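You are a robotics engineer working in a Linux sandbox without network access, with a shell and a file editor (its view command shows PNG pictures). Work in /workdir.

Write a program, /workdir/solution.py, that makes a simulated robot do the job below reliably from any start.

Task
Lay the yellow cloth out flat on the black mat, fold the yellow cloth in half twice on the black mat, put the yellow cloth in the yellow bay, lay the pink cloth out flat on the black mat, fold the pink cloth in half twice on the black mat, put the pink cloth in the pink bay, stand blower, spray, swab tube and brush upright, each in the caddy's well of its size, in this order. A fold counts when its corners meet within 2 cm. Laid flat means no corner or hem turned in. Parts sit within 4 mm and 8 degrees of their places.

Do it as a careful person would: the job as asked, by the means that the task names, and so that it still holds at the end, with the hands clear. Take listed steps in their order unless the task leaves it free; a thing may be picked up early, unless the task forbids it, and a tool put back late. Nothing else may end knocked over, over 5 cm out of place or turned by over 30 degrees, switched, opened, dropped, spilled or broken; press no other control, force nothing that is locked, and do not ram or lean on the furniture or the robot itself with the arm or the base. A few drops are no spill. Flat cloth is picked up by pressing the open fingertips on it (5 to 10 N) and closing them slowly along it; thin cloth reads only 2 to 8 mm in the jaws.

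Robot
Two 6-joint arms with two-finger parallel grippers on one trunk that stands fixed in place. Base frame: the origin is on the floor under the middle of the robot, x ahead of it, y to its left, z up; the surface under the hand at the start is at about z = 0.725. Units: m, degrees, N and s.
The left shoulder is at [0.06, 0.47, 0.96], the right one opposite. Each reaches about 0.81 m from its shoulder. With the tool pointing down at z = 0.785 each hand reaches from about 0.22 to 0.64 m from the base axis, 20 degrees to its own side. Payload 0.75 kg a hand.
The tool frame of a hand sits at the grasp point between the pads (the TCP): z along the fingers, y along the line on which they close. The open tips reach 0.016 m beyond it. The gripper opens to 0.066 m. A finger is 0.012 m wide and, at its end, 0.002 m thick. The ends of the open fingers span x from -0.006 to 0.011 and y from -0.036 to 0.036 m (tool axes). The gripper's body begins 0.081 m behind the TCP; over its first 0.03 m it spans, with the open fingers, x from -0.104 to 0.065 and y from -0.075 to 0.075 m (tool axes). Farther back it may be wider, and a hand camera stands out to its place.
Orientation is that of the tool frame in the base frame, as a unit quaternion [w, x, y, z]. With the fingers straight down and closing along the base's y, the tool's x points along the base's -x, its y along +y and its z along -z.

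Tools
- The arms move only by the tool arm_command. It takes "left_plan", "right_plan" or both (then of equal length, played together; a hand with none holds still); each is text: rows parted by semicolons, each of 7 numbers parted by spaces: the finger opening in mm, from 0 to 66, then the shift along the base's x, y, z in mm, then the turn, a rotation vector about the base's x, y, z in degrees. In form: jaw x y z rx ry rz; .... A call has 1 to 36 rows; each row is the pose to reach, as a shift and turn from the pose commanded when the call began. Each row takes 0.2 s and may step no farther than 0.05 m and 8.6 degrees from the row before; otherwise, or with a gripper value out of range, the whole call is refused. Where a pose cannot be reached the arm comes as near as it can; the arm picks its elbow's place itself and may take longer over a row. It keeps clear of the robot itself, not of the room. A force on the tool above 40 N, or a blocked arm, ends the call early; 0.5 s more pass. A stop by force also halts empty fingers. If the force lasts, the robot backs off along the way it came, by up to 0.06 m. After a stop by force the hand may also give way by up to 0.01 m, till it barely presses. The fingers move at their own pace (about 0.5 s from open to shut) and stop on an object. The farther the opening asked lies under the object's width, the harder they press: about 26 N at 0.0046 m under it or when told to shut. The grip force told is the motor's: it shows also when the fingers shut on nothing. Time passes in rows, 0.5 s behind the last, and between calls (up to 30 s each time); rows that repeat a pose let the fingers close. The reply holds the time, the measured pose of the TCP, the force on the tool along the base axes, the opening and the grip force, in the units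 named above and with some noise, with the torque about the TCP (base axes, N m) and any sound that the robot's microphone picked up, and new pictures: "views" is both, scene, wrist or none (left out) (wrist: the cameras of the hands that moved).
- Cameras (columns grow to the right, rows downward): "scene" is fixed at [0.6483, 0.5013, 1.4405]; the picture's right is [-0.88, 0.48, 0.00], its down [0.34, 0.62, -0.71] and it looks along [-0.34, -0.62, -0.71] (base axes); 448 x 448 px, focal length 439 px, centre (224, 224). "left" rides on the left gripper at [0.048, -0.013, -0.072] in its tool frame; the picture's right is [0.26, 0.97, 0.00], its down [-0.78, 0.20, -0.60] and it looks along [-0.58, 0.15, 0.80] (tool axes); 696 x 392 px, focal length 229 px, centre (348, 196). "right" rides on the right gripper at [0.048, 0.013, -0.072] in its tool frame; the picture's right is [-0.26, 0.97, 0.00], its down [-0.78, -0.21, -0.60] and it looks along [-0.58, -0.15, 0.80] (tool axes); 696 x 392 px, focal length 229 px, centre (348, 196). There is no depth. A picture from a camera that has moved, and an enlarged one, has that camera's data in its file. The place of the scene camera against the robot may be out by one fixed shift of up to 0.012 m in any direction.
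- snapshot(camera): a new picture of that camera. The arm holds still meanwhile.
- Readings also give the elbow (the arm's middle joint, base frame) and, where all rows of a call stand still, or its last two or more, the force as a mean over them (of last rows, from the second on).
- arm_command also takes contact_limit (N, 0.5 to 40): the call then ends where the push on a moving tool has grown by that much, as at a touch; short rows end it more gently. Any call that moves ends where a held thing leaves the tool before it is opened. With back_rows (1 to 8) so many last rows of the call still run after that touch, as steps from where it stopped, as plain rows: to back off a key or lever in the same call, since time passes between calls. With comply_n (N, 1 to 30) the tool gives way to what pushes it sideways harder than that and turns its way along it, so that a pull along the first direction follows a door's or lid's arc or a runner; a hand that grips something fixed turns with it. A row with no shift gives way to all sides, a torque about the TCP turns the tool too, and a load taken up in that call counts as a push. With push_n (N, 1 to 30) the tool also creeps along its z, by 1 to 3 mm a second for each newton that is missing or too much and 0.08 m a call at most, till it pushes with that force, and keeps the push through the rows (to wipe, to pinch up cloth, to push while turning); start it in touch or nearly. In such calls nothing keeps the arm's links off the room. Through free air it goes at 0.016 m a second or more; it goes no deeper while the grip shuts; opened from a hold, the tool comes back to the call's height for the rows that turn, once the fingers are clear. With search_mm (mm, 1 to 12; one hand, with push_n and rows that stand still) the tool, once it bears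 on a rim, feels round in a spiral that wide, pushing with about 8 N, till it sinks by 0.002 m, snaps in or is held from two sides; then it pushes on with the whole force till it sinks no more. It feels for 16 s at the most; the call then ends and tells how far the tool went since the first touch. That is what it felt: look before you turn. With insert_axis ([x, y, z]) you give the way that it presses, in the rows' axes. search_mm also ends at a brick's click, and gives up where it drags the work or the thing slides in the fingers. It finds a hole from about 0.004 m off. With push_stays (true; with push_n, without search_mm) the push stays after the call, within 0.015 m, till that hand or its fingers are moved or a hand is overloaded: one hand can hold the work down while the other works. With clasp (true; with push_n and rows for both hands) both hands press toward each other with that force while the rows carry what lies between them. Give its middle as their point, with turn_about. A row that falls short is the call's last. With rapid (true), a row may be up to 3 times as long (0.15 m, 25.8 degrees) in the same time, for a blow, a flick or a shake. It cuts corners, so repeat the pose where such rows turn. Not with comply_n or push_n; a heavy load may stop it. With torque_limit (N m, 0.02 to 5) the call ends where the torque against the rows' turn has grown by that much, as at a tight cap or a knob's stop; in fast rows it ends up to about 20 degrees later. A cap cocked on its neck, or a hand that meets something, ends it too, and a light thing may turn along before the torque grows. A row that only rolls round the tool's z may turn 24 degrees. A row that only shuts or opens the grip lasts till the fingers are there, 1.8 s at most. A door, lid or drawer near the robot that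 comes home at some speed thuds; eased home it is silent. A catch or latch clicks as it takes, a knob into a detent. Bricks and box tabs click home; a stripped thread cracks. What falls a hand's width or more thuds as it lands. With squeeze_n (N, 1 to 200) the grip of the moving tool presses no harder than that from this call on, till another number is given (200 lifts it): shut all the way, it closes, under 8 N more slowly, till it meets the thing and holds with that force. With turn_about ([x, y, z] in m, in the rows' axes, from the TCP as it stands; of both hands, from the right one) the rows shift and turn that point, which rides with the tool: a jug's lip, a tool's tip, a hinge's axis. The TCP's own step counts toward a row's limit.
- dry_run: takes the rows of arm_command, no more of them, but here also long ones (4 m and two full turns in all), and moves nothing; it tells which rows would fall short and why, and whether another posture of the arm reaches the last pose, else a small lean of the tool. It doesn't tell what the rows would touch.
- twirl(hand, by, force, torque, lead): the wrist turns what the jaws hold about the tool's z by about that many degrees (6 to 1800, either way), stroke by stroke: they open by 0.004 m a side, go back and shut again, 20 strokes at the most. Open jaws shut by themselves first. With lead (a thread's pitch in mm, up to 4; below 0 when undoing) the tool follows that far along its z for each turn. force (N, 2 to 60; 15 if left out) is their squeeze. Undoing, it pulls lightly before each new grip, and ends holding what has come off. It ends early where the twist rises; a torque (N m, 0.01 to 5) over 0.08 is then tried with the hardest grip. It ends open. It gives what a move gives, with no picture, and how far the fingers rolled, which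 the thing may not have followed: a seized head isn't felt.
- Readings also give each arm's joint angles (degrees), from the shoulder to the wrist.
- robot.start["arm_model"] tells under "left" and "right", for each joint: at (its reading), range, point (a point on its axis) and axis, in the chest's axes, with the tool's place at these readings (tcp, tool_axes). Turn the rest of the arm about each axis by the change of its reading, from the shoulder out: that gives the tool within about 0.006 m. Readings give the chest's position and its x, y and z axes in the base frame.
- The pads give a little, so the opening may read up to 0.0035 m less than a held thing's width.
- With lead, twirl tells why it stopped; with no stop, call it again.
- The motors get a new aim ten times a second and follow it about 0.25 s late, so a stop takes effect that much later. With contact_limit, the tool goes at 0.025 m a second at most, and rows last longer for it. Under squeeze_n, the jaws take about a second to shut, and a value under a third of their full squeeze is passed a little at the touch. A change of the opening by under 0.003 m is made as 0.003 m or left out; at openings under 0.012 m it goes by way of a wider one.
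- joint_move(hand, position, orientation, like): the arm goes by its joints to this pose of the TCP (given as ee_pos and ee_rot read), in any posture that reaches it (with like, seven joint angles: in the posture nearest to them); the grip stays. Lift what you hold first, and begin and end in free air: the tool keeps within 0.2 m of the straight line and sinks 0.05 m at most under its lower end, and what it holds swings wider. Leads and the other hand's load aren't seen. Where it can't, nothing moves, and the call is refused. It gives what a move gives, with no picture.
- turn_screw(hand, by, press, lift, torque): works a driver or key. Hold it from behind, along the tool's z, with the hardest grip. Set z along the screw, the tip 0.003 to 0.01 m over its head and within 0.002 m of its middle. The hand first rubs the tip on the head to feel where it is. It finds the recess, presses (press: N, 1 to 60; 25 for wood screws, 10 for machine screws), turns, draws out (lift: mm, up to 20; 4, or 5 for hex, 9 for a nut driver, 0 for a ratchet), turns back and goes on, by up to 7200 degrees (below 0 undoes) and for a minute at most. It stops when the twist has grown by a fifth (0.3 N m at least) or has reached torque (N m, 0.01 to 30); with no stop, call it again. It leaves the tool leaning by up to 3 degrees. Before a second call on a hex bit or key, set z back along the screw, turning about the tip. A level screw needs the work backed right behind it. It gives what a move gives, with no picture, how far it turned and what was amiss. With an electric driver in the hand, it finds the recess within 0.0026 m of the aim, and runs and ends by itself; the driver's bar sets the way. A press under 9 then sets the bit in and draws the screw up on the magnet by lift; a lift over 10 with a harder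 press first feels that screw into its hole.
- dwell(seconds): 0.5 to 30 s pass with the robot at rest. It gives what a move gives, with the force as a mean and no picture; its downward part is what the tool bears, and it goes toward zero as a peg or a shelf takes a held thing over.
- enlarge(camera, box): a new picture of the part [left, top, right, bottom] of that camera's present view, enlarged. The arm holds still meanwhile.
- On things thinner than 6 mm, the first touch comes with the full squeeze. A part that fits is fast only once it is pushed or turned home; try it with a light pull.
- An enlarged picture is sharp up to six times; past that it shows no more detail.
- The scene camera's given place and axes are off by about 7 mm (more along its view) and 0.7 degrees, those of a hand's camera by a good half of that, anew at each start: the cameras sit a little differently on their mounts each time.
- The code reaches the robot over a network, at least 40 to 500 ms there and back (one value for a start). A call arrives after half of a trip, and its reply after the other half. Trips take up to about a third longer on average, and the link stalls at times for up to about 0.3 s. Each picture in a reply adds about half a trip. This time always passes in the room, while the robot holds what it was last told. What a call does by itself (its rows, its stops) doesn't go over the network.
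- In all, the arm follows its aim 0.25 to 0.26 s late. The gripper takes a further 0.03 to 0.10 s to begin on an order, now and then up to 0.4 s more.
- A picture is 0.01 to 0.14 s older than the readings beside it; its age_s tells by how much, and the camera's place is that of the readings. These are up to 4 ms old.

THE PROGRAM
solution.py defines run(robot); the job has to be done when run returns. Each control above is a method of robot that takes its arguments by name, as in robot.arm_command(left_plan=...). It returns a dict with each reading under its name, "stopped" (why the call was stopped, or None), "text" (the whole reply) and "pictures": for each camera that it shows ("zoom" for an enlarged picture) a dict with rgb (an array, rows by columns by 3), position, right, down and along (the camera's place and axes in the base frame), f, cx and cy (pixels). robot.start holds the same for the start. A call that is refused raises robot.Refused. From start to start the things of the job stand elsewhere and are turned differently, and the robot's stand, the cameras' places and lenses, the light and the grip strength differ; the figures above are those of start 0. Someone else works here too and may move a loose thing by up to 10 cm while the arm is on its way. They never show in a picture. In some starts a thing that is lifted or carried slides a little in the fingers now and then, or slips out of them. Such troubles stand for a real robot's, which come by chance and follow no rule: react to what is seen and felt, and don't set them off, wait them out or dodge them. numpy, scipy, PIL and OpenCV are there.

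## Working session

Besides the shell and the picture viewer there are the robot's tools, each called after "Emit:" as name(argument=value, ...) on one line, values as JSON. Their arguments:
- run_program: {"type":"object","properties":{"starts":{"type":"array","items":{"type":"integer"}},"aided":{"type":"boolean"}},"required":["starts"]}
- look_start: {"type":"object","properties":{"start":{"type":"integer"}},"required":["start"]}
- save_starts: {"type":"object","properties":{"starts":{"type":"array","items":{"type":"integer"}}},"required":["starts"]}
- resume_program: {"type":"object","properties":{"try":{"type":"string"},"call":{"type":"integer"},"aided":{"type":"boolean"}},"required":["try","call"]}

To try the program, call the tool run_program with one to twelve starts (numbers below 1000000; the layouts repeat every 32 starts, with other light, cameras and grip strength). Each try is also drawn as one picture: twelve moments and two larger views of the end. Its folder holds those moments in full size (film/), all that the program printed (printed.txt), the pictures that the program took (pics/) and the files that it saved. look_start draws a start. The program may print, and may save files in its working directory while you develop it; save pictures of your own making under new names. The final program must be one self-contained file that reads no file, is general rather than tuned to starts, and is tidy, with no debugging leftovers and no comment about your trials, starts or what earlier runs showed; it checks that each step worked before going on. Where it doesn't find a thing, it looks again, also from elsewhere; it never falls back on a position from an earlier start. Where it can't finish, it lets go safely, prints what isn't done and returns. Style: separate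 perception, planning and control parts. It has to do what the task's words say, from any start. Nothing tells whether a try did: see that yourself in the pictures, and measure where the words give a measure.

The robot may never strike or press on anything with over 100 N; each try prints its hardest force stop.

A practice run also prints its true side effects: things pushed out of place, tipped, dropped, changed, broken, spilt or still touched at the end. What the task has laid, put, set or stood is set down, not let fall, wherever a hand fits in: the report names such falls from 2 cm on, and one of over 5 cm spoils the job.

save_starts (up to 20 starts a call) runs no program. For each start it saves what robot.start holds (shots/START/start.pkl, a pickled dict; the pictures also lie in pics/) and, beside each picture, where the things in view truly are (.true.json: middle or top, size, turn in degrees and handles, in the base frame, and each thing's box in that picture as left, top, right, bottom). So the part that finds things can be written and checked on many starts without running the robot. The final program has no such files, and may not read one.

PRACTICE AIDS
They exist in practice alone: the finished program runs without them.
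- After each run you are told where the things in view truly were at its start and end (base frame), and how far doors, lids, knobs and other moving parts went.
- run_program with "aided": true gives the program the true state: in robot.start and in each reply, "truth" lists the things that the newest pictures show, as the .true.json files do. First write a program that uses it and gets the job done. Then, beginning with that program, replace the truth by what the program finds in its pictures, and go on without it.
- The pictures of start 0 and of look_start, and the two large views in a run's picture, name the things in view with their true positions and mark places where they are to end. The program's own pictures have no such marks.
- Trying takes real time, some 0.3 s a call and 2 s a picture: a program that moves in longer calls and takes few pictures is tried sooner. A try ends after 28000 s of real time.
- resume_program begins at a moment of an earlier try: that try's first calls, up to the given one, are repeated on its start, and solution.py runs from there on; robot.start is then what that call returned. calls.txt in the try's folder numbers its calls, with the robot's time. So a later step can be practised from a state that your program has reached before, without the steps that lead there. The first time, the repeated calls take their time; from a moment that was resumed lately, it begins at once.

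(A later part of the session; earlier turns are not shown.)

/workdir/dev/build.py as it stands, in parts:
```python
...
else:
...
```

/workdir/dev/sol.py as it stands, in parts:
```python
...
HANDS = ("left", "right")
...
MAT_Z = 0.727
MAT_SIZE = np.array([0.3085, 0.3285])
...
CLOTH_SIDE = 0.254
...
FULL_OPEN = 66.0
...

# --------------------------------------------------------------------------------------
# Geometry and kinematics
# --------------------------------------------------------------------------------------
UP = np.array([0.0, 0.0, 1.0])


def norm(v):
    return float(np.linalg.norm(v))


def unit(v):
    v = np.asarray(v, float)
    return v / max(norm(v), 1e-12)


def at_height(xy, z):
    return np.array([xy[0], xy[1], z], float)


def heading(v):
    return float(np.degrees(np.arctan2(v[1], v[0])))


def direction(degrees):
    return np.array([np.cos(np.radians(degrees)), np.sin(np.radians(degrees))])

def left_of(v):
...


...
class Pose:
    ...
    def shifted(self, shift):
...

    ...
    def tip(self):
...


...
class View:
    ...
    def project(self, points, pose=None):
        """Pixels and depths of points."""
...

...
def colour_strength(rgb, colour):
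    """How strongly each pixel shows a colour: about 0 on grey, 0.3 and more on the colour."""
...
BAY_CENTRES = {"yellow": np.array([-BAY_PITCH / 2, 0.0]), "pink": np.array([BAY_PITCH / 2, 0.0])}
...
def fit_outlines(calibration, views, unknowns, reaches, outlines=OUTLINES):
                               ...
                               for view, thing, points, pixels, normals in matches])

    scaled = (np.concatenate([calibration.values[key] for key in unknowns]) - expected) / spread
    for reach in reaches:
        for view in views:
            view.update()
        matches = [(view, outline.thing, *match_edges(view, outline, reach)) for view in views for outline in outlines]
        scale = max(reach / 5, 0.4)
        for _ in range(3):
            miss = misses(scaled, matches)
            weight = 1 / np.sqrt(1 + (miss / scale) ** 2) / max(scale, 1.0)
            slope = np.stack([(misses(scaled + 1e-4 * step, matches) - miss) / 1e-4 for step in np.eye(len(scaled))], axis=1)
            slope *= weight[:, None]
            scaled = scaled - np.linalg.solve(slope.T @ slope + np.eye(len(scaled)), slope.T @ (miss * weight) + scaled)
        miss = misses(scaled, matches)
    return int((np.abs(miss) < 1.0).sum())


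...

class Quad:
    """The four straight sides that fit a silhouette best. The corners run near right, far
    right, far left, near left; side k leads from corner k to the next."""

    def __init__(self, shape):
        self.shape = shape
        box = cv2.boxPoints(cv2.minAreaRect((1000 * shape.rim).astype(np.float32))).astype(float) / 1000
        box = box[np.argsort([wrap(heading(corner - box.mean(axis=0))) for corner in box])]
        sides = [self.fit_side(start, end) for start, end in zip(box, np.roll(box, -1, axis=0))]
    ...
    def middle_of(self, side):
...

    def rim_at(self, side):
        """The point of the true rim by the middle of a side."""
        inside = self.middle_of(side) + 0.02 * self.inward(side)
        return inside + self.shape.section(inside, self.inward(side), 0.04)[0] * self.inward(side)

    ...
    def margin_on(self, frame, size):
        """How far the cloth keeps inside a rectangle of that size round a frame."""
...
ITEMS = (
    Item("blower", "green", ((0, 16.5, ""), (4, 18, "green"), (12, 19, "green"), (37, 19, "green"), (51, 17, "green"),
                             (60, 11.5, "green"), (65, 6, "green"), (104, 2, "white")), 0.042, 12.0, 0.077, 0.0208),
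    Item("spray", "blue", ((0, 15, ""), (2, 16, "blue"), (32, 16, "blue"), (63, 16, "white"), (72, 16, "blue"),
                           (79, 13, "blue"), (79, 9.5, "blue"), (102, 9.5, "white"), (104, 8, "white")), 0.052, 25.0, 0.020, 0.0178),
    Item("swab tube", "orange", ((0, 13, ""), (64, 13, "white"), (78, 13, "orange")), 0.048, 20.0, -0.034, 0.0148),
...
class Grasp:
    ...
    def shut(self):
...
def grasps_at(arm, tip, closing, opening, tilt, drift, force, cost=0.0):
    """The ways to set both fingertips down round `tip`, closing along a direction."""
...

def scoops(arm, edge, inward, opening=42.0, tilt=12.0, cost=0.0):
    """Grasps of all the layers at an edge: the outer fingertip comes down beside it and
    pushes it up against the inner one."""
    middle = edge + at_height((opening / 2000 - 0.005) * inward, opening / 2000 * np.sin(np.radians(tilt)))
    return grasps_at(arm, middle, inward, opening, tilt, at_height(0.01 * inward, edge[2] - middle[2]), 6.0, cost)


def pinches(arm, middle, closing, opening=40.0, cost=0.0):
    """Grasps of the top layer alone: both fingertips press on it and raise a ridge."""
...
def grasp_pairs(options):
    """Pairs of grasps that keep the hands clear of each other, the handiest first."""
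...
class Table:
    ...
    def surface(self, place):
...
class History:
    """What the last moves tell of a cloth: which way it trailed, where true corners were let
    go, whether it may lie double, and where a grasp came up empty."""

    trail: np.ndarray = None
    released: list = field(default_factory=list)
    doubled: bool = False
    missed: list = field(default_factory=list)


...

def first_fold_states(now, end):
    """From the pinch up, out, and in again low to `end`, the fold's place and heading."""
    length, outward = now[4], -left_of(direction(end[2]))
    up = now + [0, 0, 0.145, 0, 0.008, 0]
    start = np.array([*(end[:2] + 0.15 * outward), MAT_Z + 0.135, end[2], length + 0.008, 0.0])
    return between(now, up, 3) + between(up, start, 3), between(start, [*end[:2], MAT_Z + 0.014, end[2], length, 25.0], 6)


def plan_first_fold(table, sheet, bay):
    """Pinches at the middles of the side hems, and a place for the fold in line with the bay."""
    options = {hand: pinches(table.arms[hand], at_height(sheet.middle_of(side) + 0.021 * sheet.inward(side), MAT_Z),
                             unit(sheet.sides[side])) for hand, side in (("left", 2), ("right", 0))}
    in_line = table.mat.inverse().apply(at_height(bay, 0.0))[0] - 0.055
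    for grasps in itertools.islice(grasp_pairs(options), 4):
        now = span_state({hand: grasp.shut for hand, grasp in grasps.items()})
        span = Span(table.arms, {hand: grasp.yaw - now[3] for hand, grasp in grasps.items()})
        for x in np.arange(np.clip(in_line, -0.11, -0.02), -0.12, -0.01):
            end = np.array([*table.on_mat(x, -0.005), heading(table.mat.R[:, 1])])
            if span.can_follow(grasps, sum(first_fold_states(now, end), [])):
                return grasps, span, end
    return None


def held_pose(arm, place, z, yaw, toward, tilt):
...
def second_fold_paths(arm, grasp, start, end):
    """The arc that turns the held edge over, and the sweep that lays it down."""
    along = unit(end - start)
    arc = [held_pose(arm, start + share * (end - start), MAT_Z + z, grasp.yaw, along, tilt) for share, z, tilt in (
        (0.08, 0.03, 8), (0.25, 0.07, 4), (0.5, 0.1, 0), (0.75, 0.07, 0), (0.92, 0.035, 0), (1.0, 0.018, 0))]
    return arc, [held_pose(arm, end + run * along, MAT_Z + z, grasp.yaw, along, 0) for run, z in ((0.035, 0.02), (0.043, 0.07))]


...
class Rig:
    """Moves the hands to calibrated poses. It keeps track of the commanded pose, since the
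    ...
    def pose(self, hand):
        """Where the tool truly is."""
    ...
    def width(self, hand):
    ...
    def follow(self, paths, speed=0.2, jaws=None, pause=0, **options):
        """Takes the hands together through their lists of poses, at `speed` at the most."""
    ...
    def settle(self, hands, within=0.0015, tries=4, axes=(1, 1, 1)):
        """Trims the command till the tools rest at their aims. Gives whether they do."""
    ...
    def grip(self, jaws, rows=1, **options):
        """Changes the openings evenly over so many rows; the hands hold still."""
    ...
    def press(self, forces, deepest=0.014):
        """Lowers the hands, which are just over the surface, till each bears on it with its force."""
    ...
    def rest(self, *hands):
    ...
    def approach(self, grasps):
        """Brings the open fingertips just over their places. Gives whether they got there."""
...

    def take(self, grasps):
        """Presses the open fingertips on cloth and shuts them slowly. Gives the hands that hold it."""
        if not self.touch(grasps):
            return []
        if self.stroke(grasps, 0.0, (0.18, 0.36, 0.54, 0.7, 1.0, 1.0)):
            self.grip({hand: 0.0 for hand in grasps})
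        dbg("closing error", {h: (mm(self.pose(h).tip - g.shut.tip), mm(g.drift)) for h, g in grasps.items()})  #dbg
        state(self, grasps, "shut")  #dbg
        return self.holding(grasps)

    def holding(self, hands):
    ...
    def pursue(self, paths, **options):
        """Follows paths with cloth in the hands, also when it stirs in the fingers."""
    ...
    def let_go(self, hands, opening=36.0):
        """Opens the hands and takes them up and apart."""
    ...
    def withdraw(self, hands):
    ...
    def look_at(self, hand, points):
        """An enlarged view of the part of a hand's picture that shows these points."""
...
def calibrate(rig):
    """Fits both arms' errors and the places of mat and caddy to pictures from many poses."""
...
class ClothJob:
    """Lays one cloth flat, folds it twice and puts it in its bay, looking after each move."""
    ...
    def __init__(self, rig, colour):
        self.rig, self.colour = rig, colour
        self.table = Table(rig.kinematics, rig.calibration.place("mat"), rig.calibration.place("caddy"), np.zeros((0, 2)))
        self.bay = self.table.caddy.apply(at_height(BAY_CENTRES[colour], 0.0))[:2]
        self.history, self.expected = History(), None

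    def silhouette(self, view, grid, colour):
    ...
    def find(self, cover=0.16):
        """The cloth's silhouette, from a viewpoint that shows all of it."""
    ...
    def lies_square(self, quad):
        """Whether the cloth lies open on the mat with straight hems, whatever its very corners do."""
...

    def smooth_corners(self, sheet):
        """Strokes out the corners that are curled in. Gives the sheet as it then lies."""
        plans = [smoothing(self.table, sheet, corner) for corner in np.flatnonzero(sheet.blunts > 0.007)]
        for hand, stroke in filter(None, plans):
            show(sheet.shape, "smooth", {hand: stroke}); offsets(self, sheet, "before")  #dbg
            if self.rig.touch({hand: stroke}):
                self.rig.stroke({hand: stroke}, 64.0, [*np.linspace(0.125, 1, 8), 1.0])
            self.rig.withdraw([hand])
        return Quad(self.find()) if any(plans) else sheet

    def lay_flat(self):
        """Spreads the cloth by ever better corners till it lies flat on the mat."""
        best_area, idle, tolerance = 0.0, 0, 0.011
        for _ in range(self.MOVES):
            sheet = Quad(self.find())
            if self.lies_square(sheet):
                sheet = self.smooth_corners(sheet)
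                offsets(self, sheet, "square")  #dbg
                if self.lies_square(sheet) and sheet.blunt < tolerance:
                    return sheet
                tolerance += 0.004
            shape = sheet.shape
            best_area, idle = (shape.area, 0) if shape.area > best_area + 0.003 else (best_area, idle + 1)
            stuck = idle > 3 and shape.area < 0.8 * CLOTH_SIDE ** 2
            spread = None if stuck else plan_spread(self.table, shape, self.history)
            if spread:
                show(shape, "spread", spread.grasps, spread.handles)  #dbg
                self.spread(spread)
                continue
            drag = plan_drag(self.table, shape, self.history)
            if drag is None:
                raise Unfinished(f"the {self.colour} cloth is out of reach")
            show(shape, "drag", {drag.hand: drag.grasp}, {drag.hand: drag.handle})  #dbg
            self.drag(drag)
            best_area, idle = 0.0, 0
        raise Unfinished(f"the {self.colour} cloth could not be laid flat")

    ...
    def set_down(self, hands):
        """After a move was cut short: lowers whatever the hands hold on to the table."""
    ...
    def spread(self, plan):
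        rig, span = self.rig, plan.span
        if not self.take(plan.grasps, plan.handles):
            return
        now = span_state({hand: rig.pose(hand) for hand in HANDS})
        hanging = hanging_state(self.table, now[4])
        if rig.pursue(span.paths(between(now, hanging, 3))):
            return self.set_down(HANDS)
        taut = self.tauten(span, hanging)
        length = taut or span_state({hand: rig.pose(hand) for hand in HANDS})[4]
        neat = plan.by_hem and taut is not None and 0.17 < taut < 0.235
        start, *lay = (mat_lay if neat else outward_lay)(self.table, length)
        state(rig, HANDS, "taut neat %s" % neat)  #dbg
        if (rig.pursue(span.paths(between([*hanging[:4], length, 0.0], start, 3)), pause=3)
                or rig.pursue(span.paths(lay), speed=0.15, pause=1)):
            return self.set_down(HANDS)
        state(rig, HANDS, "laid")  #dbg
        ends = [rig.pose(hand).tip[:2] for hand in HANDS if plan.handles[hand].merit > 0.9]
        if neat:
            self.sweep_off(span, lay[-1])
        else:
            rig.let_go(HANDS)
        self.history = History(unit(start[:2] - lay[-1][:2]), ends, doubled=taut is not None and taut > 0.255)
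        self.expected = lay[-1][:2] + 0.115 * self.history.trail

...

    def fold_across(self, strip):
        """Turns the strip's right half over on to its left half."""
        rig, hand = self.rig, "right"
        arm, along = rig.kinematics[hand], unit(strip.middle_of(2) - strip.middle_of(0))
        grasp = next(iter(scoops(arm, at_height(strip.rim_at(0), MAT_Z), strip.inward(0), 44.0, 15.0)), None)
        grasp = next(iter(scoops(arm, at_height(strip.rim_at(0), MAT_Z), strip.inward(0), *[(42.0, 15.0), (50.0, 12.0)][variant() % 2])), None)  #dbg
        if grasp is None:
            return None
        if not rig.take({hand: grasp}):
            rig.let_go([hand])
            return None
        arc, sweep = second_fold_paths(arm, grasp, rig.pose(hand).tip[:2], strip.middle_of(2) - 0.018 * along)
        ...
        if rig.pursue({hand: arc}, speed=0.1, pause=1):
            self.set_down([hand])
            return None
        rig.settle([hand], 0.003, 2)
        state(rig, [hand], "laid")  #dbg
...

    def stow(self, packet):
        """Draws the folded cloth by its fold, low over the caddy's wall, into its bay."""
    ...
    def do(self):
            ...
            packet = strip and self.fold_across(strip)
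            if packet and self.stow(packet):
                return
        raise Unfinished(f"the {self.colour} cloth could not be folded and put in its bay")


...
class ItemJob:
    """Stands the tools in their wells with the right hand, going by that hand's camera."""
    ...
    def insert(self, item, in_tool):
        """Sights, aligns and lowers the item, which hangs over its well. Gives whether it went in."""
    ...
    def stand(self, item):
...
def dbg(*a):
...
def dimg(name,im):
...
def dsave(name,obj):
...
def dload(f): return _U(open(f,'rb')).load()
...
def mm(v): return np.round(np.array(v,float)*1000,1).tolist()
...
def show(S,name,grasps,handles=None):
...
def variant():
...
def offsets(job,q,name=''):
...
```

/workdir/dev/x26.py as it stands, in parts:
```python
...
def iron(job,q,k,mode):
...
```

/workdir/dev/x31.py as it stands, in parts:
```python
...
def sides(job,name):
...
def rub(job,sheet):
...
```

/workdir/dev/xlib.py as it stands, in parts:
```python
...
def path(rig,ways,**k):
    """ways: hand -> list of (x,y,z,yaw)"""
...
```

```bash
cd /workdir; cp -r src /workdir/dev/src_064; python3 - <<'E'
import re
def sub(f,a,b,n=1):
    s=open(f).read(); assert s.count(a)>=1,(f,a); open(f,'w').write(s.replace(a,b,n))
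P='src/c_planning2.py'; D='src/d_control.py'; J='src/e_job2.py'; B='src/b_perception2.py'
sub(P,'''def scoops(arm, edge, inward, opening=42.0, tilt=12.0, cost=0.0):''','''def scoops(arm, edge, inward, opening=42.0, tilt=12.0, cost=0.0, beside=0.005, drift=0.01):''')
sub(P,'''(opening / 2000 - 0.005) * inward''','''(opening / 2000 - beside) * inward''')
sub(P,'''at_height(0.01 * inward, edge[2] - middle[2]), 6.0, cost)''','''at_height(drift * inward, edge[2] - middle[2]), 6.0, cost)''')
sub(P,'''def first_fold_states(now, end):''','''def rubbing(table, sheet):
    """Strokes of both shut hands that iron the ends of the near hem flat, outward, or None."""
    inward = sheet.inward(3)
    options = {hand: grasps_at(table.arms[hand], at_height(sheet.corners[corner] + 0.014 * (sheet.inward(side) + inward), MAT_Z),
                               inward, 0.0, 0.0, at_height(-0.02 * inward, 0.0), 4.0)
               for hand, corner, side in (("left", 3, 2), ("right", 0, 0))}
    return next(grasp_pairs(options), None)


def first_fold_states(now, end):''')
sub(P,'''    options = {hand: pinches(table.arms[hand], at_height(sheet.middle_of(side) + 0.021 * sheet.inward(side), MAT_Z),
                             unit(sheet.sides[side]))''','''    nearer = -0.0025 * sheet.inward(3)
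    options = {hand: pinches(table.arms[hand], at_height(sheet.middle_of(side) + 0.021 * sheet.inward(side) + nearer, MAT_Z),
                             unit(sheet.sides[side]))''')
sub(P,'''    released: list = field(default_factory=list)
    doubled: bool = False
''','''    released: list = field(default_factory=list)
    doubled: bool = False
    ridged: bool = False
''')
sub(P,'''    go, whether it may lie double, and where a grasp came up empty."""''','''    go, whether it may lie double, whether the fingers left ridges in its near hem, and where a
    grasp came up empty."""''')
sub(D,'''    def take(self, grasps):''','''    def rub(self, strokes):
        """Comes down on an edge at a slant from outside, which lays it over, and strokes it outward."""
        if not (self.approach({hand: replace(stroke, pose=stroke.pose.shifted(0.9 * stroke.drift)) for hand, stroke in strokes.items()})
                and not self.follow({hand: [stroke.pose.shifted(0.8 * stroke.drift + 0.015 * UP), stroke.pose.shifted(0.001 * UP)]
                                     for hand, stroke in strokes.items()}, speed=0.04, pause=2)):
            return self.withdraw(strokes)
        self.press({hand: stroke.force for hand, stroke in strokes.items()})
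        self.stroke(strokes, 0.0, (0.25, 0.5, 0.75, 1.0, 1.0))
        self.withdraw(strokes)

    def put_back(self, grasps):
        """Undoes a grasp: presses on where the fingers shut, and opens them along the surface."""
        self.follow({hand: grasp.shut.shifted(0.004 * UP) for hand, grasp in grasps.items()}, speed=0.06, pause=2)
        self.press({hand: 4.0 for hand in grasps})
        for hand, grasp in grasps.items():
            self.stroke({hand: replace(grasp, opening=0.0, drift=-grasp.drift)}, grasp.opening, (0.2, 0.4, 0.6, 0.8, 1.0, 1.0))
        self.withdraw(grasps)

    def take(self, grasps):''')
sub(B,'''class Quad:''','''def bare_stretch(view, colour, edge, inward):
    """How far inward from a place a view shows the mat bare of cloth, up to 4 cm."""
    runs = np.arange(0.0, 0.04, 0.001)
    pixels = view.project(np.array([at_height(edge + run * inward, MAT_Z) for run in runs]))[0]
    covered = ndimage.map_coordinates(colour_strength(view.rgb, colour), pixels.T[::-1], order=1, mode="nearest") > 0.15
    return float(runs[np.convolve(covered, np.ones(3), "same") > 2].min(initial=0.04))


class Quad:''')
sub(J,'''        self.history, self.expected = History(), None
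''','''        self.history, self.expected, self.neat_lays = History(), None, 0
''')
sub(J,'''    def smooth_corners(self, sheet):''','''    def iron(self, sheet):
        """Rubs out the ridges that the fingers left in the near hem. Gives the sheet as it then lies."""
        nearly_open = (np.all(np.abs(sheet.lengths - CLOTH_SIDE + 0.008) < 0.025) and sheet.dent < 0.02
                       and sheet.margin_on(self.table.mat, MAT_SIZE) > -0.005)
        strokes = rubbing(self.table, sheet) if self.history.ridged and nearly_open else None
        self.history.ridged = False
        if strokes is None:
            return sheet
        offsets(self, sheet, "ridged")  #dbg
        self.rig.rub(strokes)
        return Quad(self.find())

    def smooth_corners(self, sheet):''')
sub(J,'''            sheet = Quad(self.find())
            if self.lies_square(sheet):''','''            sheet = self.iron(Quad(self.find()))
            if self.lies_square(sheet):''')
sub(J,'''        neat = plan.by_hem and taut is not None and 0.17 < taut < 0.235
''','''        neat = plan.by_hem and taut is not None and 0.17 < taut < 0.235 and self.neat_lays < 2
        self.neat_lays = self.neat_lays + 1 if neat else 0
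''')
sub(J,'''doubled=taut is not None and taut > 0.255)''','''doubled=taut is not None and taut > 0.255, ridged=neat)''')
s=open(J).read(); a=s.index('    def fold_across'); b=s.index('        rig.settle([hand], 0.003, 2)',a)
s=s[:a]+'''    def lift_end(self, strip, aside):
        """Scoops up the strip's right end. Gives the grasp if both layers came up, else puts it back."""
        rig, hand = self.rig, "right"
        inward = strip.inward(0)
        edge = strip.rim_at(0, aside)
        grasp = next(iter(scoops(rig.kinematics[hand], at_height(edge, MAT_Z), inward, 50.0)), None)
        grasp = next(iter(scoops(rig.kinematics[hand], at_height(edge, MAT_Z), inward, *[(50.0, 12.0, 0.0, 0.005), (62.0, 12.0, 0.0, 0.008)][(variant() + (self.colour == "pink")) % 2])), None)  #dbg
        if grasp is None:
            return None
        if not rig.take({hand: grasp}):
            rig.let_go([hand])
            return None
        lifted = held_pose(rig.kinematics[hand], rig.pose(hand).tip[:2] + 0.018 * inward, MAT_Z + 0.03, grasp.yaw, inward, 8)
        rig.pursue({hand: [lifted]}, speed=0.1, pause=1)
        view = rig.look_at(hand, [at_height(edge + offset, z) for offset in itertools.product((-0.03, 0.03), (-0.02, 0.06)) for z in (MAT_Z, lifted.tip[2])])
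        bare = bare_stretch(view, self.colour, edge, inward)
        dsave("lift2", view); dimg("lift2", cv2.resize(np.clip(view.rgb * 1.5, 0, 255).astype(np.uint8), (400, 300))); dbg("lift2 opening", grasp.opening, "bare", mm(bare), "width", mm(rig.width(hand)))  #dbg
        if bare > 0.023 and rig.holding([hand]):
            return grasp
        rig.put_back({hand: grasp})
        return None

    def fold_across(self, strip):
        """Turns the strip's right half over on to its left half."""
        rig, hand = self.rig, "right"
        for aside in (0.0, 0.013, -0.013):
            grasp = self.lift_end(strip, aside)
            if grasp:
                break
            strip = Quad(self.find(0.14))
            show(strip.shape, "again", {}); offsets(self, strip, "again")  #dbg
        else:
            return None
        along = unit(strip.middle_of(2) - strip.middle_of(0))
        end = strip.middle_of(2) - 0.014 * along - (0.005 + aside) * left_of(along)
        arc, sweep = second_fold_paths(rig.kinematics[hand], grasp, grasp.shut.tip[:2], end)
        if rig.pursue({hand: arc}, speed=0.1, pause=1):
            self.set_down([hand])
            return None
'''+s[b:]
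s=s.replace('''        for _ in range(3):
            sheet = self.lay_flat()''','''        for _ in range(3):
            self.neat_lays = 0
            sheet = self.lay_flat()''')
s=s.replace('''            if packet and self.stow(packet):
                return
''','''            if packet and self.stow(packet):
                return
            self.history = History(doubled=True)
''')
open(J,'w').write(s)
sub(P,'''        (0.08, 0.03, 8), (0.25, 0.07, 4),''','''        (0.25, 0.07, 4),''')
sub(B,'''    def rim_at(self, side):
        """The point of the true rim by the middle of a side."""
        inside = self.middle_of(side) + 0.02 * self.inward(side)''','''    def rim_at(self, side, onward=0.0):
        """The point of the true rim by the middle of a side, or so far on from it."""
        inside = self.middle_of(side) + onward * unit(self.sides[side]) + 0.02 * self.inward(side)''')
open('src/f_run.py','w').write('''

# --------------------------------------------------------------------------------------
# The job: all of it
# --------------------------------------------------------------------------------------
def clear_hands(rig):
    """Opens the hands and takes them up to their places of rest."""
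    rig.grip({hand: FULL_OPEN for hand in HANDS}, rows=3)
    rig.rest(*HANDS)


def run(robot):
    rig = Rig(robot)
    items = ItemJob(rig)
    steps = [("find the mat and the caddy", lambda: calibrate(rig))]
    steps += [(f"fold and stow the {colour} cloth", lambda colour=colour: ClothJob(rig, colour).do()) for colour in BAY_CENTRES]
    steps += [(f"stand the {item.name} in its well", lambda item=item: items.stand(item)) for item in ITEMS]
    try:
        while steps:
            steps[0][1]()
            steps.pop(0)
    except (Unfinished, robot.Refused) as trouble:
        print(f"Stopped: {trouble}. Not done: " + "; ".join(name for name, _ in steps))
    clear_hands(rig)
''')
E
grep -n "BAY_CENTRES =" src/*.py; cat > dev/x34.py <<'E'
def run(robot):
    rig=Rig(robot); calibrate(rig); ClothJob.MOVES=14
    for colour in ('yellow','pink'):
        try: ClothJob(rig,colour).do()
        except Unfinished as e: dbg('UNFINISHED',e); break
E
python3 dev/build.py dev/x34.py; python3 -c "import ast;ast.parse(open('solution.py').read())"; cat > dev/t26.py <<'E'
import sys,glob; sys.path.insert(0,'/workdir/dev')
from sol import *
for f in sorted(glob.glob('/workdir/runs/057*/d/*lift2.pkl')):
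    d=f.split('/d/')[0]; n=int(f.split('/')[-1][:3])
    ck=[c for c in sorted(glob.glob(d+'/ck/*strip.pkl')) if int(c.split('/')[-1][:3])<n][-1]; job,call,_=dload(ck)
    view,grid,T=dload(f'{d}/d/{call:03d}_see.pkl'); q=Quad(job.silhouette(view,grid,job.colour)); v=dload(f)
    print(d[-3:],n,mm(bare_stretch(v,job.colour,q.rim_at(0),q.inward(0))),end='; ')
E
python3 dev/t26.py
```

```text
src/b_perception.py:180:BAY_CENTRES = {"yellow": np.array([-BAY_PITCH / 2, 0.0]), "pink": np.array([BAY_PITCH / 2, 0.0])}
401 209 36.0; 401 423 18.0; 402 200 32.0; 402 377 37.0; 403 184 14.0; 403 356 33.0; 404 201 14.0; 404 314 35.0; 405 257 40.0; 405 419 33.0; 409 322 17.0; 409 491 15.0; 410 316 14.0; 410 513 13.0; 
```

```bash
cd /workdir; sed -i 's/if bare > 0.023 and/if bare > 0.025 and/' src/e_job2.py; python3 dev/build.py dev/x34.py
```

```text
(no output)
```

Emit:
run_program(starts=[500,501,502,503,504,505,506,507,508,509,510,511], aided=true)

```text
start 500: the program ran to its end; ended at 535 s after 310 calls; force stops 0; side effects: none; picture: runs/065_start500/film.png
truly, at the start (base frame, m): yellow cloth middle [0.483, 0.14, 0.74], its own corners [[0.381, 0.099, 0.726], [0.451, 0.147, 0.726], [0.557, 0.076, 0.727], [0.478, 0.23, 0.727]], 29% lying open; black mat top [0.45, -0.1, 0.727], turned -90.0 degrees; yellow bay top [0.396, -0.37, 0.729], turned -90.0 degrees; pink cloth middle [0.42, 0.263, 0.741], its own corners [[0.429, 0.337, 0.726], [0.504, 0.282, 0.726], [0.403, 0.32, 0.729], [0.329, 0.294, 0.726]], 27% lying open; pink bay top [0.564, -0.37, 0.729], turned -90.0 degrees; air blower middle [0.332, -0.515, 0.777], turned -90.0 degrees; screen spray middle [0.4, -0.566, 0.777], turned -149.0 degrees; swab tube middle [0.315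, -0.573, 0.764], turned 38.0 degrees; dusting brush middle [0.615, -0.562, 0.769], turned -103.0 degrees; cleaning caddy middle [0.48, -0.396, 0.739], turned -90.0 degrees
truly, at the end (base frame, m): yellow cloth middle [0.435, -0.088, 0.73], its own corners [[0.324, 0.032, 0.728], [0.324, -0.208, 0.735], [0.566, -0.208, 0.732], [0.541, 0.027, 0.749]], 94% lying open; black mat top [0.45, -0.1, 0.727], turned -90.0 degrees; yellow bay top [0.396, -0.37, 0.729], turned -90.0 degrees; pink cloth middle [0.425, 0.254, 0.738], its own corners [[0.433, 0.332, 0.726], [0.514, 0.273, 0.729], [0.408, 0.311, 0.732], [0.322, 0.282, 0.726]], 31% lying open; pink bay top [0.564, -0.37, 0.729], turned -90.0 degrees; air blower middle [0.332, -0.515, 0.777], turned -90.0 degrees; screen spray middle [0.4, -0.566, 0.777], turned -149.0 degrees; swab tube middle [0.315, -0.573, 0.764], turned 38.0 degrees; dusting brush middle [0.615, -0.562, 0.769], turned -103.0 degrees; cleaning caddy middle [0.48, -0.396, 0.739], turned -90.0 degrees; array drive middle [0.365, 0.473, 0.783], turned -90.0 degrees

start 501: the program ran to its end; ended at 883 s after 455 calls; force stops 0; side effects: none; picture: runs/065_start501/film.png
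truly, at the start (base frame, m): yellow cloth middle [0.433, 0.09, 0.74], its own corners [[0.331, 0.049, 0.726], [0.401, 0.097, 0.726], [0.507, 0.026, 0.727], [0.428, 0.18, 0.727]], 29% lying open; black mat top [0.4, -0.15, 0.727], turned -90.0 degrees; yellow bay top [0.346, -0.42, 0.729], turned -90.0 degrees; pink cloth middle [0.37, 0.213, 0.741], its own corners [[0.379, 0.287, 0.726], [0.454, 0.232, 0.726], [0.353, 0.27, 0.729], [0.279, 0.244, 0.726]], 27% lying open; pink bay top [0.514, -0.42, 0.729], turned -90.0 degrees; air blower middle [0.339, -0.61, 0.777], turned -25.0 degrees; screen spray middle [0.419, -0.604, 0.777], turned -114.0 degrees; swab tube middle [0.274, -0.608, 0.764], turned -178.0 degrees; dusting brush middle [0.547, -0.617, 0.769], turned -76.0 degrees; cleaning caddy middle [0.43, -0.446, 0.739], turned -90.0 degrees
truly, at the end (base frame, m): yellow cloth middle [0.343, -0.431, 0.735], its own corners [[0.408, -0.382, 0.731], [0.375, -0.358, 0.739], [0.389, -0.359, 0.737], [0.392, -0.354, 0.731]], 28% lying open; black mat top [0.4, -0.15, 0.727], turned -90.0 degrees; yellow bay top [0.346, -0.42, 0.729], turned -90.0 degrees; pink cloth middle [0.51, -0.422, 0.737], its own corners [[0.564, -0.365, 0.735], [0.578, -0.363, 0.747], [0.546, -0.337, 0.752], [0.569, -0.386, 0.732]], 28% lying open; pink bay top [0.514, -0.42, 0.729], turned -90.0 degrees; air blower middle [0.339, -0.61, 0.777], turned -25.0 degrees; screen spray middle [0.419, -0.604, 0.777], turned -114.0 degrees; swab tube middle [0.274, -0.608, 0.764], turned -178.0 degrees; dusting brush middle [0.547, -0.617, 0.769], turned -76.0 degrees; cleaning caddy middle [0.43, -0.446, 0.739], turned -90.0 degrees; array drive middle [0.315, 0.479, 0.783], turned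 -90.0 degrees; array drive middle [0.315, 0.507, 0.783], turned -90.0 degrees; array drive middle [0.315, 0.451, 0.783], turned -90.0 degrees; array drive middle [0.315, 0.423, 0.783], turned -90.0 degrees; controller card middle [0.468, 0.488, 0.76], turned -90.0 degrees; memory module middle [0.434, 0.491, 0.748], turned -90.0 degrees

start 502: the program ran to its end; ended at 1057 s after 520 calls; force stops 0; side effects: none; picture: runs/065_start502/film.png
truly, at the start (base frame, m): yellow cloth middle [0.483, 0.14, 0.74], its own corners [[0.381, 0.099, 0.726], [0.451, 0.147, 0.726], [0.557, 0.076, 0.727], [0.478, 0.23, 0.727]], 29% lying open; black mat top [0.45, -0.1, 0.727], turned -90.0 degrees; yellow bay top [0.396, -0.37, 0.729], turned -90.0 degrees; pink cloth middle [0.42, 0.263, 0.741], its own corners [[0.429, 0.337, 0.726], [0.504, 0.282, 0.726], [0.403, 0.32, 0.729], [0.329, 0.294, 0.726]], 27% lying open; pink bay top [0.564, -0.37, 0.729], turned -90.0 degrees; air blower middle [0.36, -0.557, 0.777], turned -25.0 degrees; screen spray middle [0.619, -0.565, 0.777], turned 17.0 degrees; swab tube middle [0.444, -0.58, 0.764], turned 89.0 degrees; dusting brush middle [0.494, -0.547, 0.769], turned -111.0 degrees; cleaning caddy middle [0.48, -0.396, 0.739], turned -90.0 degrees
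truly, at the end (base frame, m): yellow cloth middle [0.392, -0.374, 0.733], its own corners [[0.453, -0.317, 0.748], [0.457, -0.308, 0.73], [0.453, -0.324, 0.732], [0.455, -0.323, 0.73]], 26% lying open; black mat top [0.45, -0.1, 0.727], turned -90.0 degrees; yellow bay top [0.396, -0.37, 0.729], turned -90.0 degrees; pink cloth middle [0.546, -0.013, 0.731], its own corners [[0.595, 0.111, 0.744], [0.617, -0.115, 0.734], [0.434, -0.147, 0.728], [0.438, 0.105, 0.731]], 76% lying open; pink bay top [0.564, -0.37, 0.729], turned -90.0 degrees; air blower middle [0.36, -0.557, 0.777], turned -25.0 degrees; screen spray middle [0.619, -0.565, 0.777], turned 17.0 degrees; swab tube middle [0.444, -0.58, 0.764], turned 89.0 degrees; dusting brush middle [0.494, -0.547, 0.769], turned -111.0 degrees; cleaning caddy middle [0.48, -0.396, 0.739], turned -90.0 degrees; cooling fan middle [0.562, 0.461, 0.763], turned -90.0 degrees; memory module middle [0.484, 0.459, 0.748], turned -90.0 degrees; dust filter middle [0.6, 0.5, 0.761], turned -90.0 degrees; card rack middle [0.54, 0.5, 0.738], turned -90.0 degrees; array drive middle [0.365, 0.473, 0.783], turned -90.0 degrees; memory module middle [0.484, 0.541, 0.748], turned -90.0 degrees

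start 503: the program ran to its end; ended at 602 s after 344 calls; force stops 0; side effects: none; picture: runs/065_start503/film.png
truly, at the start (base frame, m): yellow cloth middle [0.483, 0.14, 0.74], its own corners [[0.381, 0.099, 0.726], [0.451, 0.147, 0.726], [0.557, 0.076, 0.727], [0.478, 0.23, 0.727]], 29% lying open; black mat top [0.45, -0.1, 0.727], turned -90.0 degrees; yellow bay top [0.396, -0.37, 0.729], turned -90.0 degrees; pink cloth middle [0.42, 0.264, 0.741], its own corners [[0.429, 0.337, 0.726], [0.504, 0.282, 0.726], [0.403, 0.32, 0.729], [0.329, 0.294, 0.726]], 27% lying open; pink bay top [0.564, -0.37, 0.729], turned -90.0 degrees; air blower middle [0.317, -0.554, 0.777], turned -20.0 degrees; screen spray middle [0.398, -0.578, 0.777], turned 0.0 degrees; swab tube middle [0.465, -0.599, 0.764], turned -38.0 degrees; dusting brush middle [0.542, -0.559, 0.769], turned -81.0 degrees; cleaning caddy middle [0.48, -0.395, 0.739], turned -90.0 degrees
truly, at the end (base frame, m): yellow cloth middle [0.439, -0.09, 0.73], its own corners [[0.336, -0.219, 0.728], [0.327, 0.033, 0.728], [0.559, 0.042, 0.73], [0.56, -0.211, 0.728]], 93% lying open; black mat top [0.45, -0.1, 0.727], turned -90.0 degrees; yellow bay top [0.396, -0.37, 0.729], turned -90.0 degrees; pink cloth middle [0.42, 0.264, 0.741], its own corners [[0.429, 0.337, 0.726], [0.504, 0.282, 0.726], [0.403, 0.32, 0.729], [0.329, 0.294, 0.726]], 27% lying open; pink bay top [0.564, -0.37, 0.729], turned -90.0 degrees; air blower middle [0.317, -0.554, 0.777], turned -20.0 degrees; screen spray middle [0.398, -0.578, 0.777], turned 0.0 degrees; swab tube middle [0.465, -0.599, 0.764], turned -38.0 degrees; dusting brush middle [0.542, -0.559, 0.769], turned -81.0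 degrees; cleaning caddy middle [0.48, -0.395, 0.739], turned -90.0 degrees; array drive middle [0.365, 0.473, 0.783], turned -90.0 degrees; array drive middle [0.365, 0.501, 0.783], turned -90.0 degrees; memory module middle [0.484, 0.459, 0.748], turned -90.0 degrees

start 504: the program ran to its end; ended at 769 s after 383 calls; force stops 0; side effects: none; picture: runs/065_start504/film.png
truly, at the start (base frame, m): yellow cloth middle [0.483, 0.14, 0.74], its own corners [[0.381, 0.099, 0.726], [0.451, 0.147, 0.726], [0.557, 0.076, 0.727], [0.478, 0.23, 0.727]], 29% lying open; black mat top [0.45, -0.1, 0.727], turned -90.0 degrees; yellow bay top [0.396, -0.37, 0.729], turned -90.0 degrees; pink cloth middle [0.42, 0.263, 0.741], its own corners [[0.429, 0.337, 0.726], [0.504, 0.282, 0.726], [0.403, 0.32, 0.729], [0.329, 0.294, 0.726]], 27% lying open; pink bay top [0.564, -0.37, 0.729], turned -90.0 degrees; air blower middle [0.734, -0.514, 0.777], turned 102.0 degrees; screen spray middle [0.416, -0.557, 0.777], turned -119.0 degrees; swab tube middle [0.325, -0.594, 0.764], turned -63.0 degrees; dusting brush middle [0.556, -0.551, 0.769], turned -80.0 degrees; cleaning caddy middle [0.48, -0.396, 0.739], turned -90.0 degrees
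truly, at the end (base frame, m): yellow cloth middle [0.44, -0.098, 0.73], its own corners [[0.567, -0.224, 0.735], [0.538, 0.012, 0.733], [0.322, 0.031, 0.728], [0.329, -0.224, 0.728]], 93% lying open; black mat top [0.45, -0.1, 0.727], turned -90.0 degrees; yellow bay top [0.396, -0.37, 0.729], turned -90.0 degrees; pink cloth middle [0.42, 0.263, 0.741], its own corners [[0.429, 0.337, 0.726], [0.504, 0.282, 0.726], [0.403, 0.32, 0.729], [0.329, 0.294, 0.726]], 27% lying open; pink bay top [0.564, -0.37, 0.729], turned -90.0 degrees; air blower middle [0.734, -0.514, 0.777], turned 102.0 degrees; screen spray middle [0.416, -0.557, 0.777], turned -119.0 degrees; swab tube middle [0.325, -0.594, 0.764], turned -63.0 degrees; dusting brush middle [0.556, -0.551, 0.769], turned -80.0 degrees; cleaning caddy middle [0.48, -0.396, 0.739], turned -90.0 degrees; array drive middle [0.365, 0.473, 0.783], turned -90.0 degrees; array drive middle [0.365, 0.501, 0.783], turned -90.0 degrees

start 505: the program ran to its end; ended at 653 s after 345 calls; force stops 0; side effects: none; picture: runs/065_start505/film.png
truly, at the start (base frame, m): yellow cloth middle [0.433, 0.09, 0.74], its own corners [[0.331, 0.049, 0.726], [0.401, 0.097, 0.726], [0.507, 0.026, 0.727], [0.428, 0.18, 0.727]], 29% lying open; black mat top [0.4, -0.15, 0.727], turned -90.0 degrees; yellow bay top [0.346, -0.42, 0.729], turned -90.0 degrees; pink cloth middle [0.37, 0.214, 0.741], its own corners [[0.379, 0.287, 0.726], [0.454, 0.232, 0.726], [0.353, 0.27, 0.729], [0.279, 0.244, 0.726]], 27% lying open; pink bay top [0.514, -0.42, 0.729], turned -90.0 degrees; air blower middle [0.379, -0.613, 0.777], turned -175.0 degrees; screen spray middle [0.282, -0.6, 0.777], turned -171.0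 degrees; swab tube middle [0.545, -0.667, 0.764], turned -171.0 degrees; dusting brush middle [0.53, -0.607, 0.769], turned -101.0 degrees; cleaning caddy middle [0.43, -0.445, 0.739], turned -90.0 degrees
truly, at the end (base frame, m): yellow cloth middle [0.511, 0.002, 0.73], its own corners [[0.399, -0.099, 0.745], [0.39, 0.057, 0.727], [0.615, -0.024, 0.728], [0.635, -0.084, 0.729]], 67% lying open; black mat top [0.4, -0.15, 0.727], turned -90.0 degrees; yellow bay top [0.346, -0.42, 0.729], turned -90.0 degrees; pink cloth middle [0.371, 0.213, 0.74], its own corners [[0.379, 0.287, 0.726], [0.463, 0.232, 0.726], [0.353, 0.27, 0.73], [0.279, 0.244, 0.726]], 28% lying open; pink bay top [0.514, -0.42, 0.729], turned -90.0 degrees; air blower middle [0.379, -0.613, 0.777], turned -175.0 degrees; screen spray middle [0.282, -0.6, 0.777], turned -171.0 degrees; swab tube middle [0.545, -0.667, 0.764], turned -171.0 degrees; dusting brush middle [0.53, -0.607, 0.769], turned -101.0 degrees; cooling fan middle [0.512, 0.411, 0.763], turned -90.0 degrees; dust filter middle [0.55, 0.45, 0.761], turned -90.0 degrees; memory module middle [0.434, 0.409, 0.748], turned -90.0 degrees; cleaning caddy middle [0.43, -0.445, 0.739], turned -90.0 degrees; card rack middle [0.49, 0.45, 0.738], turned -90.0 degrees; array drive middle [0.315, 0.423, 0.783], turned -90.0 degrees

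start 506: the program ran to its end; ended at 588 s after 345 calls; force stops 0; side effects: none; picture: runs/065_start506/film.png
truly, at the start (base frame, m): yellow cloth middle [0.433, 0.14, 0.74], its own corners [[0.331, 0.099, 0.726], [0.401, 0.147, 0.726], [0.507, 0.076, 0.727], [0.428, 0.23, 0.727]], 29% lying open; black mat top [0.4, -0.1, 0.727], turned -90.0 degrees; yellow bay top [0.346, -0.37, 0.729], turned -90.0 degrees; pink cloth middle [0.37, 0.264, 0.741], its own corners [[0.379, 0.337, 0.726], [0.454, 0.282, 0.726], [0.353, 0.32, 0.729], [0.279, 0.294, 0.726]], 27% lying open; pink bay top [0.514, -0.37, 0.729], turned -90.0 degrees; air blower middle [0.312, -0.578, 0.777], turned 167.0 degrees; screen spray middle [0.655, -0.439, 0.777], turned 162.0 degrees; swab tube middle [0.257, -0.563, 0.764], turned -165.0 degrees; dusting brush middle [0.362, -0.581, 0.769], turned -86.0 degrees; cleaning caddy middle [0.43, -0.395, 0.739], turned -90.0 degrees
truly, at the end (base frame, m): yellow cloth middle [0.504, 0.009, 0.728], its own corners [[0.608, -0.139, 0.726], [0.649, 0.11, 0.734], [0.401, 0.157, 0.73], [0.362, -0.094, 0.729]], 98% lying open; black mat top [0.4, -0.1, 0.727], turned -90.0 degrees; yellow bay top [0.346, -0.37, 0.729], turned -90.0 degrees; pink cloth middle [0.37, 0.264, 0.741], its own corners [[0.379, 0.337, 0.726], [0.454, 0.282, 0.726], [0.353, 0.32, 0.729], [0.279, 0.294, 0.726]], 27% lying open; pink bay top [0.514, -0.37, 0.729], turned -90.0 degrees; air blower middle [0.312, -0.578, 0.777], turned 167.0 degrees; screen spray middle [0.655, -0.439, 0.777], turned 162.0 degrees; swab tube middle [0.257, -0.563, 0.764], turned -165.0 degrees; dusting brush middle [0.362, -0.581, 0.769], turned -86.0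 degrees; cleaning caddy middle [0.43, -0.395, 0.739], turned -90.0 degrees

start 507: the program ran to its end; ended at 1271 s after 720 calls; force stops 1, the hardest at 55 N; side effects: none; picture: runs/065_start507/film.png
truly, at the start (base frame, m): yellow cloth middle [0.483, 0.14, 0.74], its own corners [[0.381, 0.099, 0.726], [0.451, 0.147, 0.726], [0.557, 0.076, 0.727], [0.478, 0.23, 0.727]], 29% lying open; black mat top [0.45, -0.1, 0.727], turned -90.0 degrees; yellow bay top [0.396, -0.37, 0.729], turned -90.0 degrees; pink cloth middle [0.42, 0.263, 0.741], its own corners [[0.429, 0.337, 0.726], [0.504, 0.282, 0.726], [0.403, 0.32, 0.729], [0.329, 0.294, 0.726]], 27% lying open; pink bay top [0.564, -0.37, 0.729], turned -90.0 degrees; air blower middle [0.349, -0.538, 0.777], turned -106.0 degrees; screen spray middle [0.615, -0.543, 0.777], turned -96.0 degrees; swab tube middle [0.438, -0.6, 0.764], turned 103.0 degrees; dusting brush middle [0.531, -0.583, 0.769], turned -92.0 degrees; cleaning caddy middle [0.48, -0.396, 0.739], turned -90.0 degrees
truly, at the end (base frame, m): yellow cloth middle [0.392, -0.367, 0.734], its own corners [[0.448, -0.303, 0.73], [0.448, -0.311, 0.74], [0.444, -0.307, 0.751], [0.448, -0.303, 0.732]], 25% lying open; black mat top [0.45, -0.1, 0.727], turned -90.0 degrees; yellow bay top [0.396, -0.37, 0.729], turned -90.0 degrees; pink cloth middle [0.557, -0.365, 0.734], its own corners [[0.607, -0.314, 0.762], [0.61, -0.3, 0.731], [0.608, -0.298, 0.731], [0.612, -0.302, 0.738]], 26% lying open; pink bay top [0.564, -0.37, 0.729], turned -90.0 degrees; air blower middle [0.349, -0.538, 0.777], turned -106.0 degrees; screen spray middle [0.615, -0.543, 0.777], turned -96.0 degrees; swab tube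 middle [0.438, -0.6, 0.764], turned 103.0 degrees; dusting brush middle [0.531, -0.583, 0.769], turned -92.0 degrees; cleaning caddy middle [0.48, -0.396, 0.739], turned -90.0 degrees; array drive middle [0.365, 0.473, 0.783], turned -90.0 degrees

start 508: the program ran to its end; ended at 1250 s after 659 calls; force stops 0; side effects: none; picture: runs/065_start508/film.png
truly, at the start (base frame, m): yellow cloth middle [0.483, 0.14, 0.74], its own corners [[0.381, 0.099, 0.726], [0.451, 0.147, 0.726], [0.557, 0.076, 0.727], [0.478, 0.23, 0.727]], 29% lying open; black mat top [0.45, -0.1, 0.727], turned -90.0 degrees; yellow bay top [0.396, -0.37, 0.729], turned -90.0 degrees; pink cloth middle [0.42, 0.263, 0.741], its own corners [[0.429, 0.337, 0.726], [0.504, 0.282, 0.726], [0.403, 0.32, 0.729], [0.329, 0.294, 0.726]], 27% lying open; pink bay top [0.564, -0.37, 0.729], turned -90.0 degrees; air blower middle [0.356, -0.563, 0.777], turned -53.0 degrees; screen spray middle [0.431, -0.568, 0.777], turned -119.0 degrees; swab tube middle [0.59, -0.553, 0.764], turned 88.0 degrees; dusting brush middle [0.652, -0.55, 0.769], turned -124.0 degrees
truly, at the end (base frame, m): yellow cloth middle [0.395, -0.374, 0.734], its own corners [[0.448, -0.311, 0.739], [0.449, -0.311, 0.73], [0.457, -0.321, 0.745], [0.456, -0.317, 0.749]], 26% lying open; black mat top [0.45, -0.1, 0.727], turned -90.0 degrees; yellow bay top [0.396, -0.37, 0.729], turned -90.0 degrees; pink cloth middle [0.58, -0.024, 0.737], its own corners [[0.64, -0.055, 0.737], [0.499, -0.073, 0.73], [0.618, 0.103, 0.726], [0.483, -0.015, 0.728]], 39% lying open; pink bay top [0.564, -0.37, 0.729], turned -90.0 degrees; air blower middle [0.356, -0.563, 0.777], turned -53.0 degrees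; screen spray middle [0.431, -0.568, 0.777], turned -119.0 degrees; dusting brush middle [0.652, -0.55, 0.769], turned -124.0 degrees; cleaning caddy middle [0.48, -0.396, 0.739], turned -90.0 degrees; boot stick middle [0.52, 0.458, 0.753], turned -90.0 degrees; memory module middle [0.484, 0.459, 0.748], turned -90.0 degrees; card rack middle [0.54, 0.5, 0.738], turned -90.0 degrees

start 509: the program ran to its end; ended at 1437 s after 774 calls; force stops 0; side effects: none; picture: runs/065_start509/film.png
truly, at the start (base frame, m): yellow cloth middle [0.433, 0.09, 0.74], its own corners [[0.331, 0.049, 0.726], [0.401, 0.097, 0.726], [0.507, 0.026, 0.727], [0.428, 0.18, 0.727]], 29% lying open; black mat top [0.4, -0.15, 0.727], turned -90.0 degrees; yellow bay top [0.346, -0.42, 0.729], turned -90.0 degrees; pink cloth middle [0.37, 0.214, 0.741], its own corners [[0.379, 0.287, 0.726], [0.454, 0.232, 0.726], [0.353, 0.27, 0.729], [0.279, 0.244, 0.726]], 27% lying open; pink bay top [0.514, -0.42, 0.729], turned -90.0 degrees; air blower middle [0.282, -0.565, 0.777], turned -90.0 degrees; screen spray middle [0.383, -0.631, 0.777], turned 98.0 degrees; swab tube middle [0.304, -0.614, 0.764], turned -79.0 degrees; dusting brush middle [0.564, -0.601, 0.769], turned -81.0 degrees; cleaning caddy middle [0.43, -0.445, 0.739], turned -90.0 degrees
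truly, at the end (base frame, m): yellow cloth middle [0.346, -0.423, 0.734], its own corners [[0.393, -0.37, 0.764], [0.39, -0.346, 0.73], [0.397, -0.364, 0.736], [0.402, -0.371, 0.73]], 28% lying open; black mat top [0.4, -0.15, 0.727], turned -90.0 degrees; yellow bay top [0.346, -0.42, 0.729], turned -90.0 degrees; pink cloth middle [0.513, -0.416, 0.734], its own corners [[0.566, -0.364, 0.759], [0.568, -0.353, 0.73], [0.567, -0.35, 0.743], [0.527, -0.383, 0.733]], 26% lying open; pink bay top [0.514, -0.42, 0.729], turned -90.0 degrees; air blower middle [0.282, -0.565, 0.777], turned -90.0 degrees; screen spray middle [0.383, -0.631, 0.777], turned 98.0 degrees; swab tube middle [0.304, -0.614, 0.764], turned -79.0 degrees; dusting brush middle [0.564, -0.601, 0.769], turned -81.0 degrees; cleaning caddy middle [0.43, -0.446, 0.739], turned -90.0 degrees; array drive middle [0.315, 0.479, 0.783], turned -90.0 degrees; array drive middle [0.315, 0.451, 0.783], turned -90.0 degrees; array drive middle [0.315, 0.423, 0.783], turned -90.0 degrees; drive rack middle [0.315, 0.465, 0.74], turned -90.0 degrees; card rack middle [0.49, 0.45, 0.738], turned -90.0 degrees

start 510: the program ran to its end; ended at 699 s after 376 calls; force stops 0; side effects: none; picture: runs/065_start510/film.png
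truly, at the start (base frame, m): yellow cloth middle [0.483, 0.14, 0.74], its own corners [[0.381, 0.099, 0.726], [0.451, 0.147, 0.726], [0.557, 0.076, 0.727], [0.478, 0.23, 0.727]], 29% lying open; black mat top [0.45, -0.1, 0.727], turned -90.0 degrees; yellow bay top [0.396, -0.37, 0.729], turned -90.0 degrees; pink cloth middle [0.42, 0.263, 0.741], its own corners [[0.429, 0.337, 0.726], [0.504, 0.282, 0.726], [0.403, 0.32, 0.729], [0.329, 0.294, 0.726]], 27% lying open; pink bay top [0.564, -0.37, 0.729], turned -90.0 degrees; air blower middle [0.474, -0.567, 0.777], turned -111.0 degrees; screen spray middle [0.364, -0.559, 0.777], turned 29.0 degrees; swab tube middle [0.632, -0.584, 0.764], turned -65.0 degrees; dusting brush middle [0.577, -0.544, 0.769], turned -125.0 degrees; cleaning caddy middle [0.48, -0.396, 0.739], turned -90.0 degrees
truly, at the end (base frame, m): yellow cloth middle [0.446, -0.085, 0.73], its own corners [[0.326, -0.222, 0.731], [0.558, -0.191, 0.745], [0.553, 0.053, 0.74], [0.323, 0.032, 0.729]], 94% lying open; black mat top [0.45, -0.1, 0.727], turned -90.0 degrees; yellow bay top [0.396, -0.37, 0.729], turned -90.0 degrees; pink cloth middle [0.42, 0.263, 0.741], its own corners [[0.429, 0.337, 0.726], [0.504, 0.282, 0.726], [0.403, 0.32, 0.729], [0.329, 0.294, 0.726]], 27% lying open; pink bay top [0.564, -0.37, 0.729], turned -90.0 degrees; air blower middle [0.474, -0.567, 0.777], turned -111.0 degrees; screen spray middle [0.364, -0.559, 0.777], turned 29.0 degrees; swab tube middle [0.632, -0.584, 0.764], turned -65.0 degrees; dusting brush middle [0.577, -0.544, 0.769], turned -125.0 degrees; cleaning caddy middle [0.48, -0.396, 0.739], turned -90.0 degrees; array drive middle [0.365, 0.473, 0.783], turned -90.0 degrees

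start 511: the program ran to its end; ended at 523 s after 296 calls; force stops 0; side effects: none; picture: runs/065_start511/film.png
truly, at the start (base frame, m): yellow cloth middle [0.483, 0.14, 0.74], its own corners [[0.381, 0.099, 0.726], [0.451, 0.147, 0.726], [0.557, 0.076, 0.727], [0.478, 0.23, 0.727]], 29% lying open; black mat top [0.45, -0.1, 0.727], turned -90.0 degrees; yellow bay top [0.396, -0.37, 0.729], turned -90.0 degrees; pink cloth middle [0.42, 0.264, 0.741], its own corners [[0.429, 0.337, 0.726], [0.504, 0.282, 0.726], [0.403, 0.32, 0.729], [0.329, 0.294, 0.726]], 27% lying open; pink bay top [0.564, -0.37, 0.729], turned -90.0 degrees; air blower middle [0.473, -0.577, 0.777], turned 167.0 degrees; screen spray middle [0.382, -0.57, 0.777], turned 168.0 degrees; swab tube middle [0.698, -0.529, 0.764], turned 138.0 degrees; dusting brush middle [0.583, -0.534, 0.769], turned -87.0 degrees; cleaning caddy middle [0.48, -0.395, 0.739], turned -90.0 degrees
truly, at the end (base frame, m): yellow cloth middle [0.586, 0.0, 0.732], its own corners [[0.6, -0.159, 0.748], [0.465, -0.052, 0.728], [0.555, 0.155, 0.726], [0.568, 0.073, 0.737]], 61% lying open; black mat top [0.45, -0.1, 0.727], turned -90.0 degrees; yellow bay top [0.396, -0.37, 0.729], turned -90.0 degrees; pink cloth middle [0.42, 0.264, 0.741], its own corners [[0.429, 0.337, 0.726], [0.506, 0.282, 0.726], [0.402, 0.319, 0.729], [0.329, 0.293, 0.726]], 27% lying open; pink bay top [0.564, -0.37, 0.729], turned -90.0 degrees; air blower middle [0.473, -0.577, 0.777], turned 167.0 degrees; swab tube middle [0.698, -0.529, 0.764], turned 138.0 degrees; dusting brush middle [0.583, -0.534, 0.769], turned -87.0 degrees; cleaning caddy middle [0.48, -0.395, 0.739], turned -90.0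 degrees; array drive middle [0.365, 0.473, 0.783], turned -90.0 degrees; array drive middle [0.365, 0.501, 0.783], turned -90.0 degrees; drive rack middle [0.365, 0.515, 0.74], turned -90.0 degrees; array drive middle [0.365, 0.529, 0.783], turned -90.0 degrees
```

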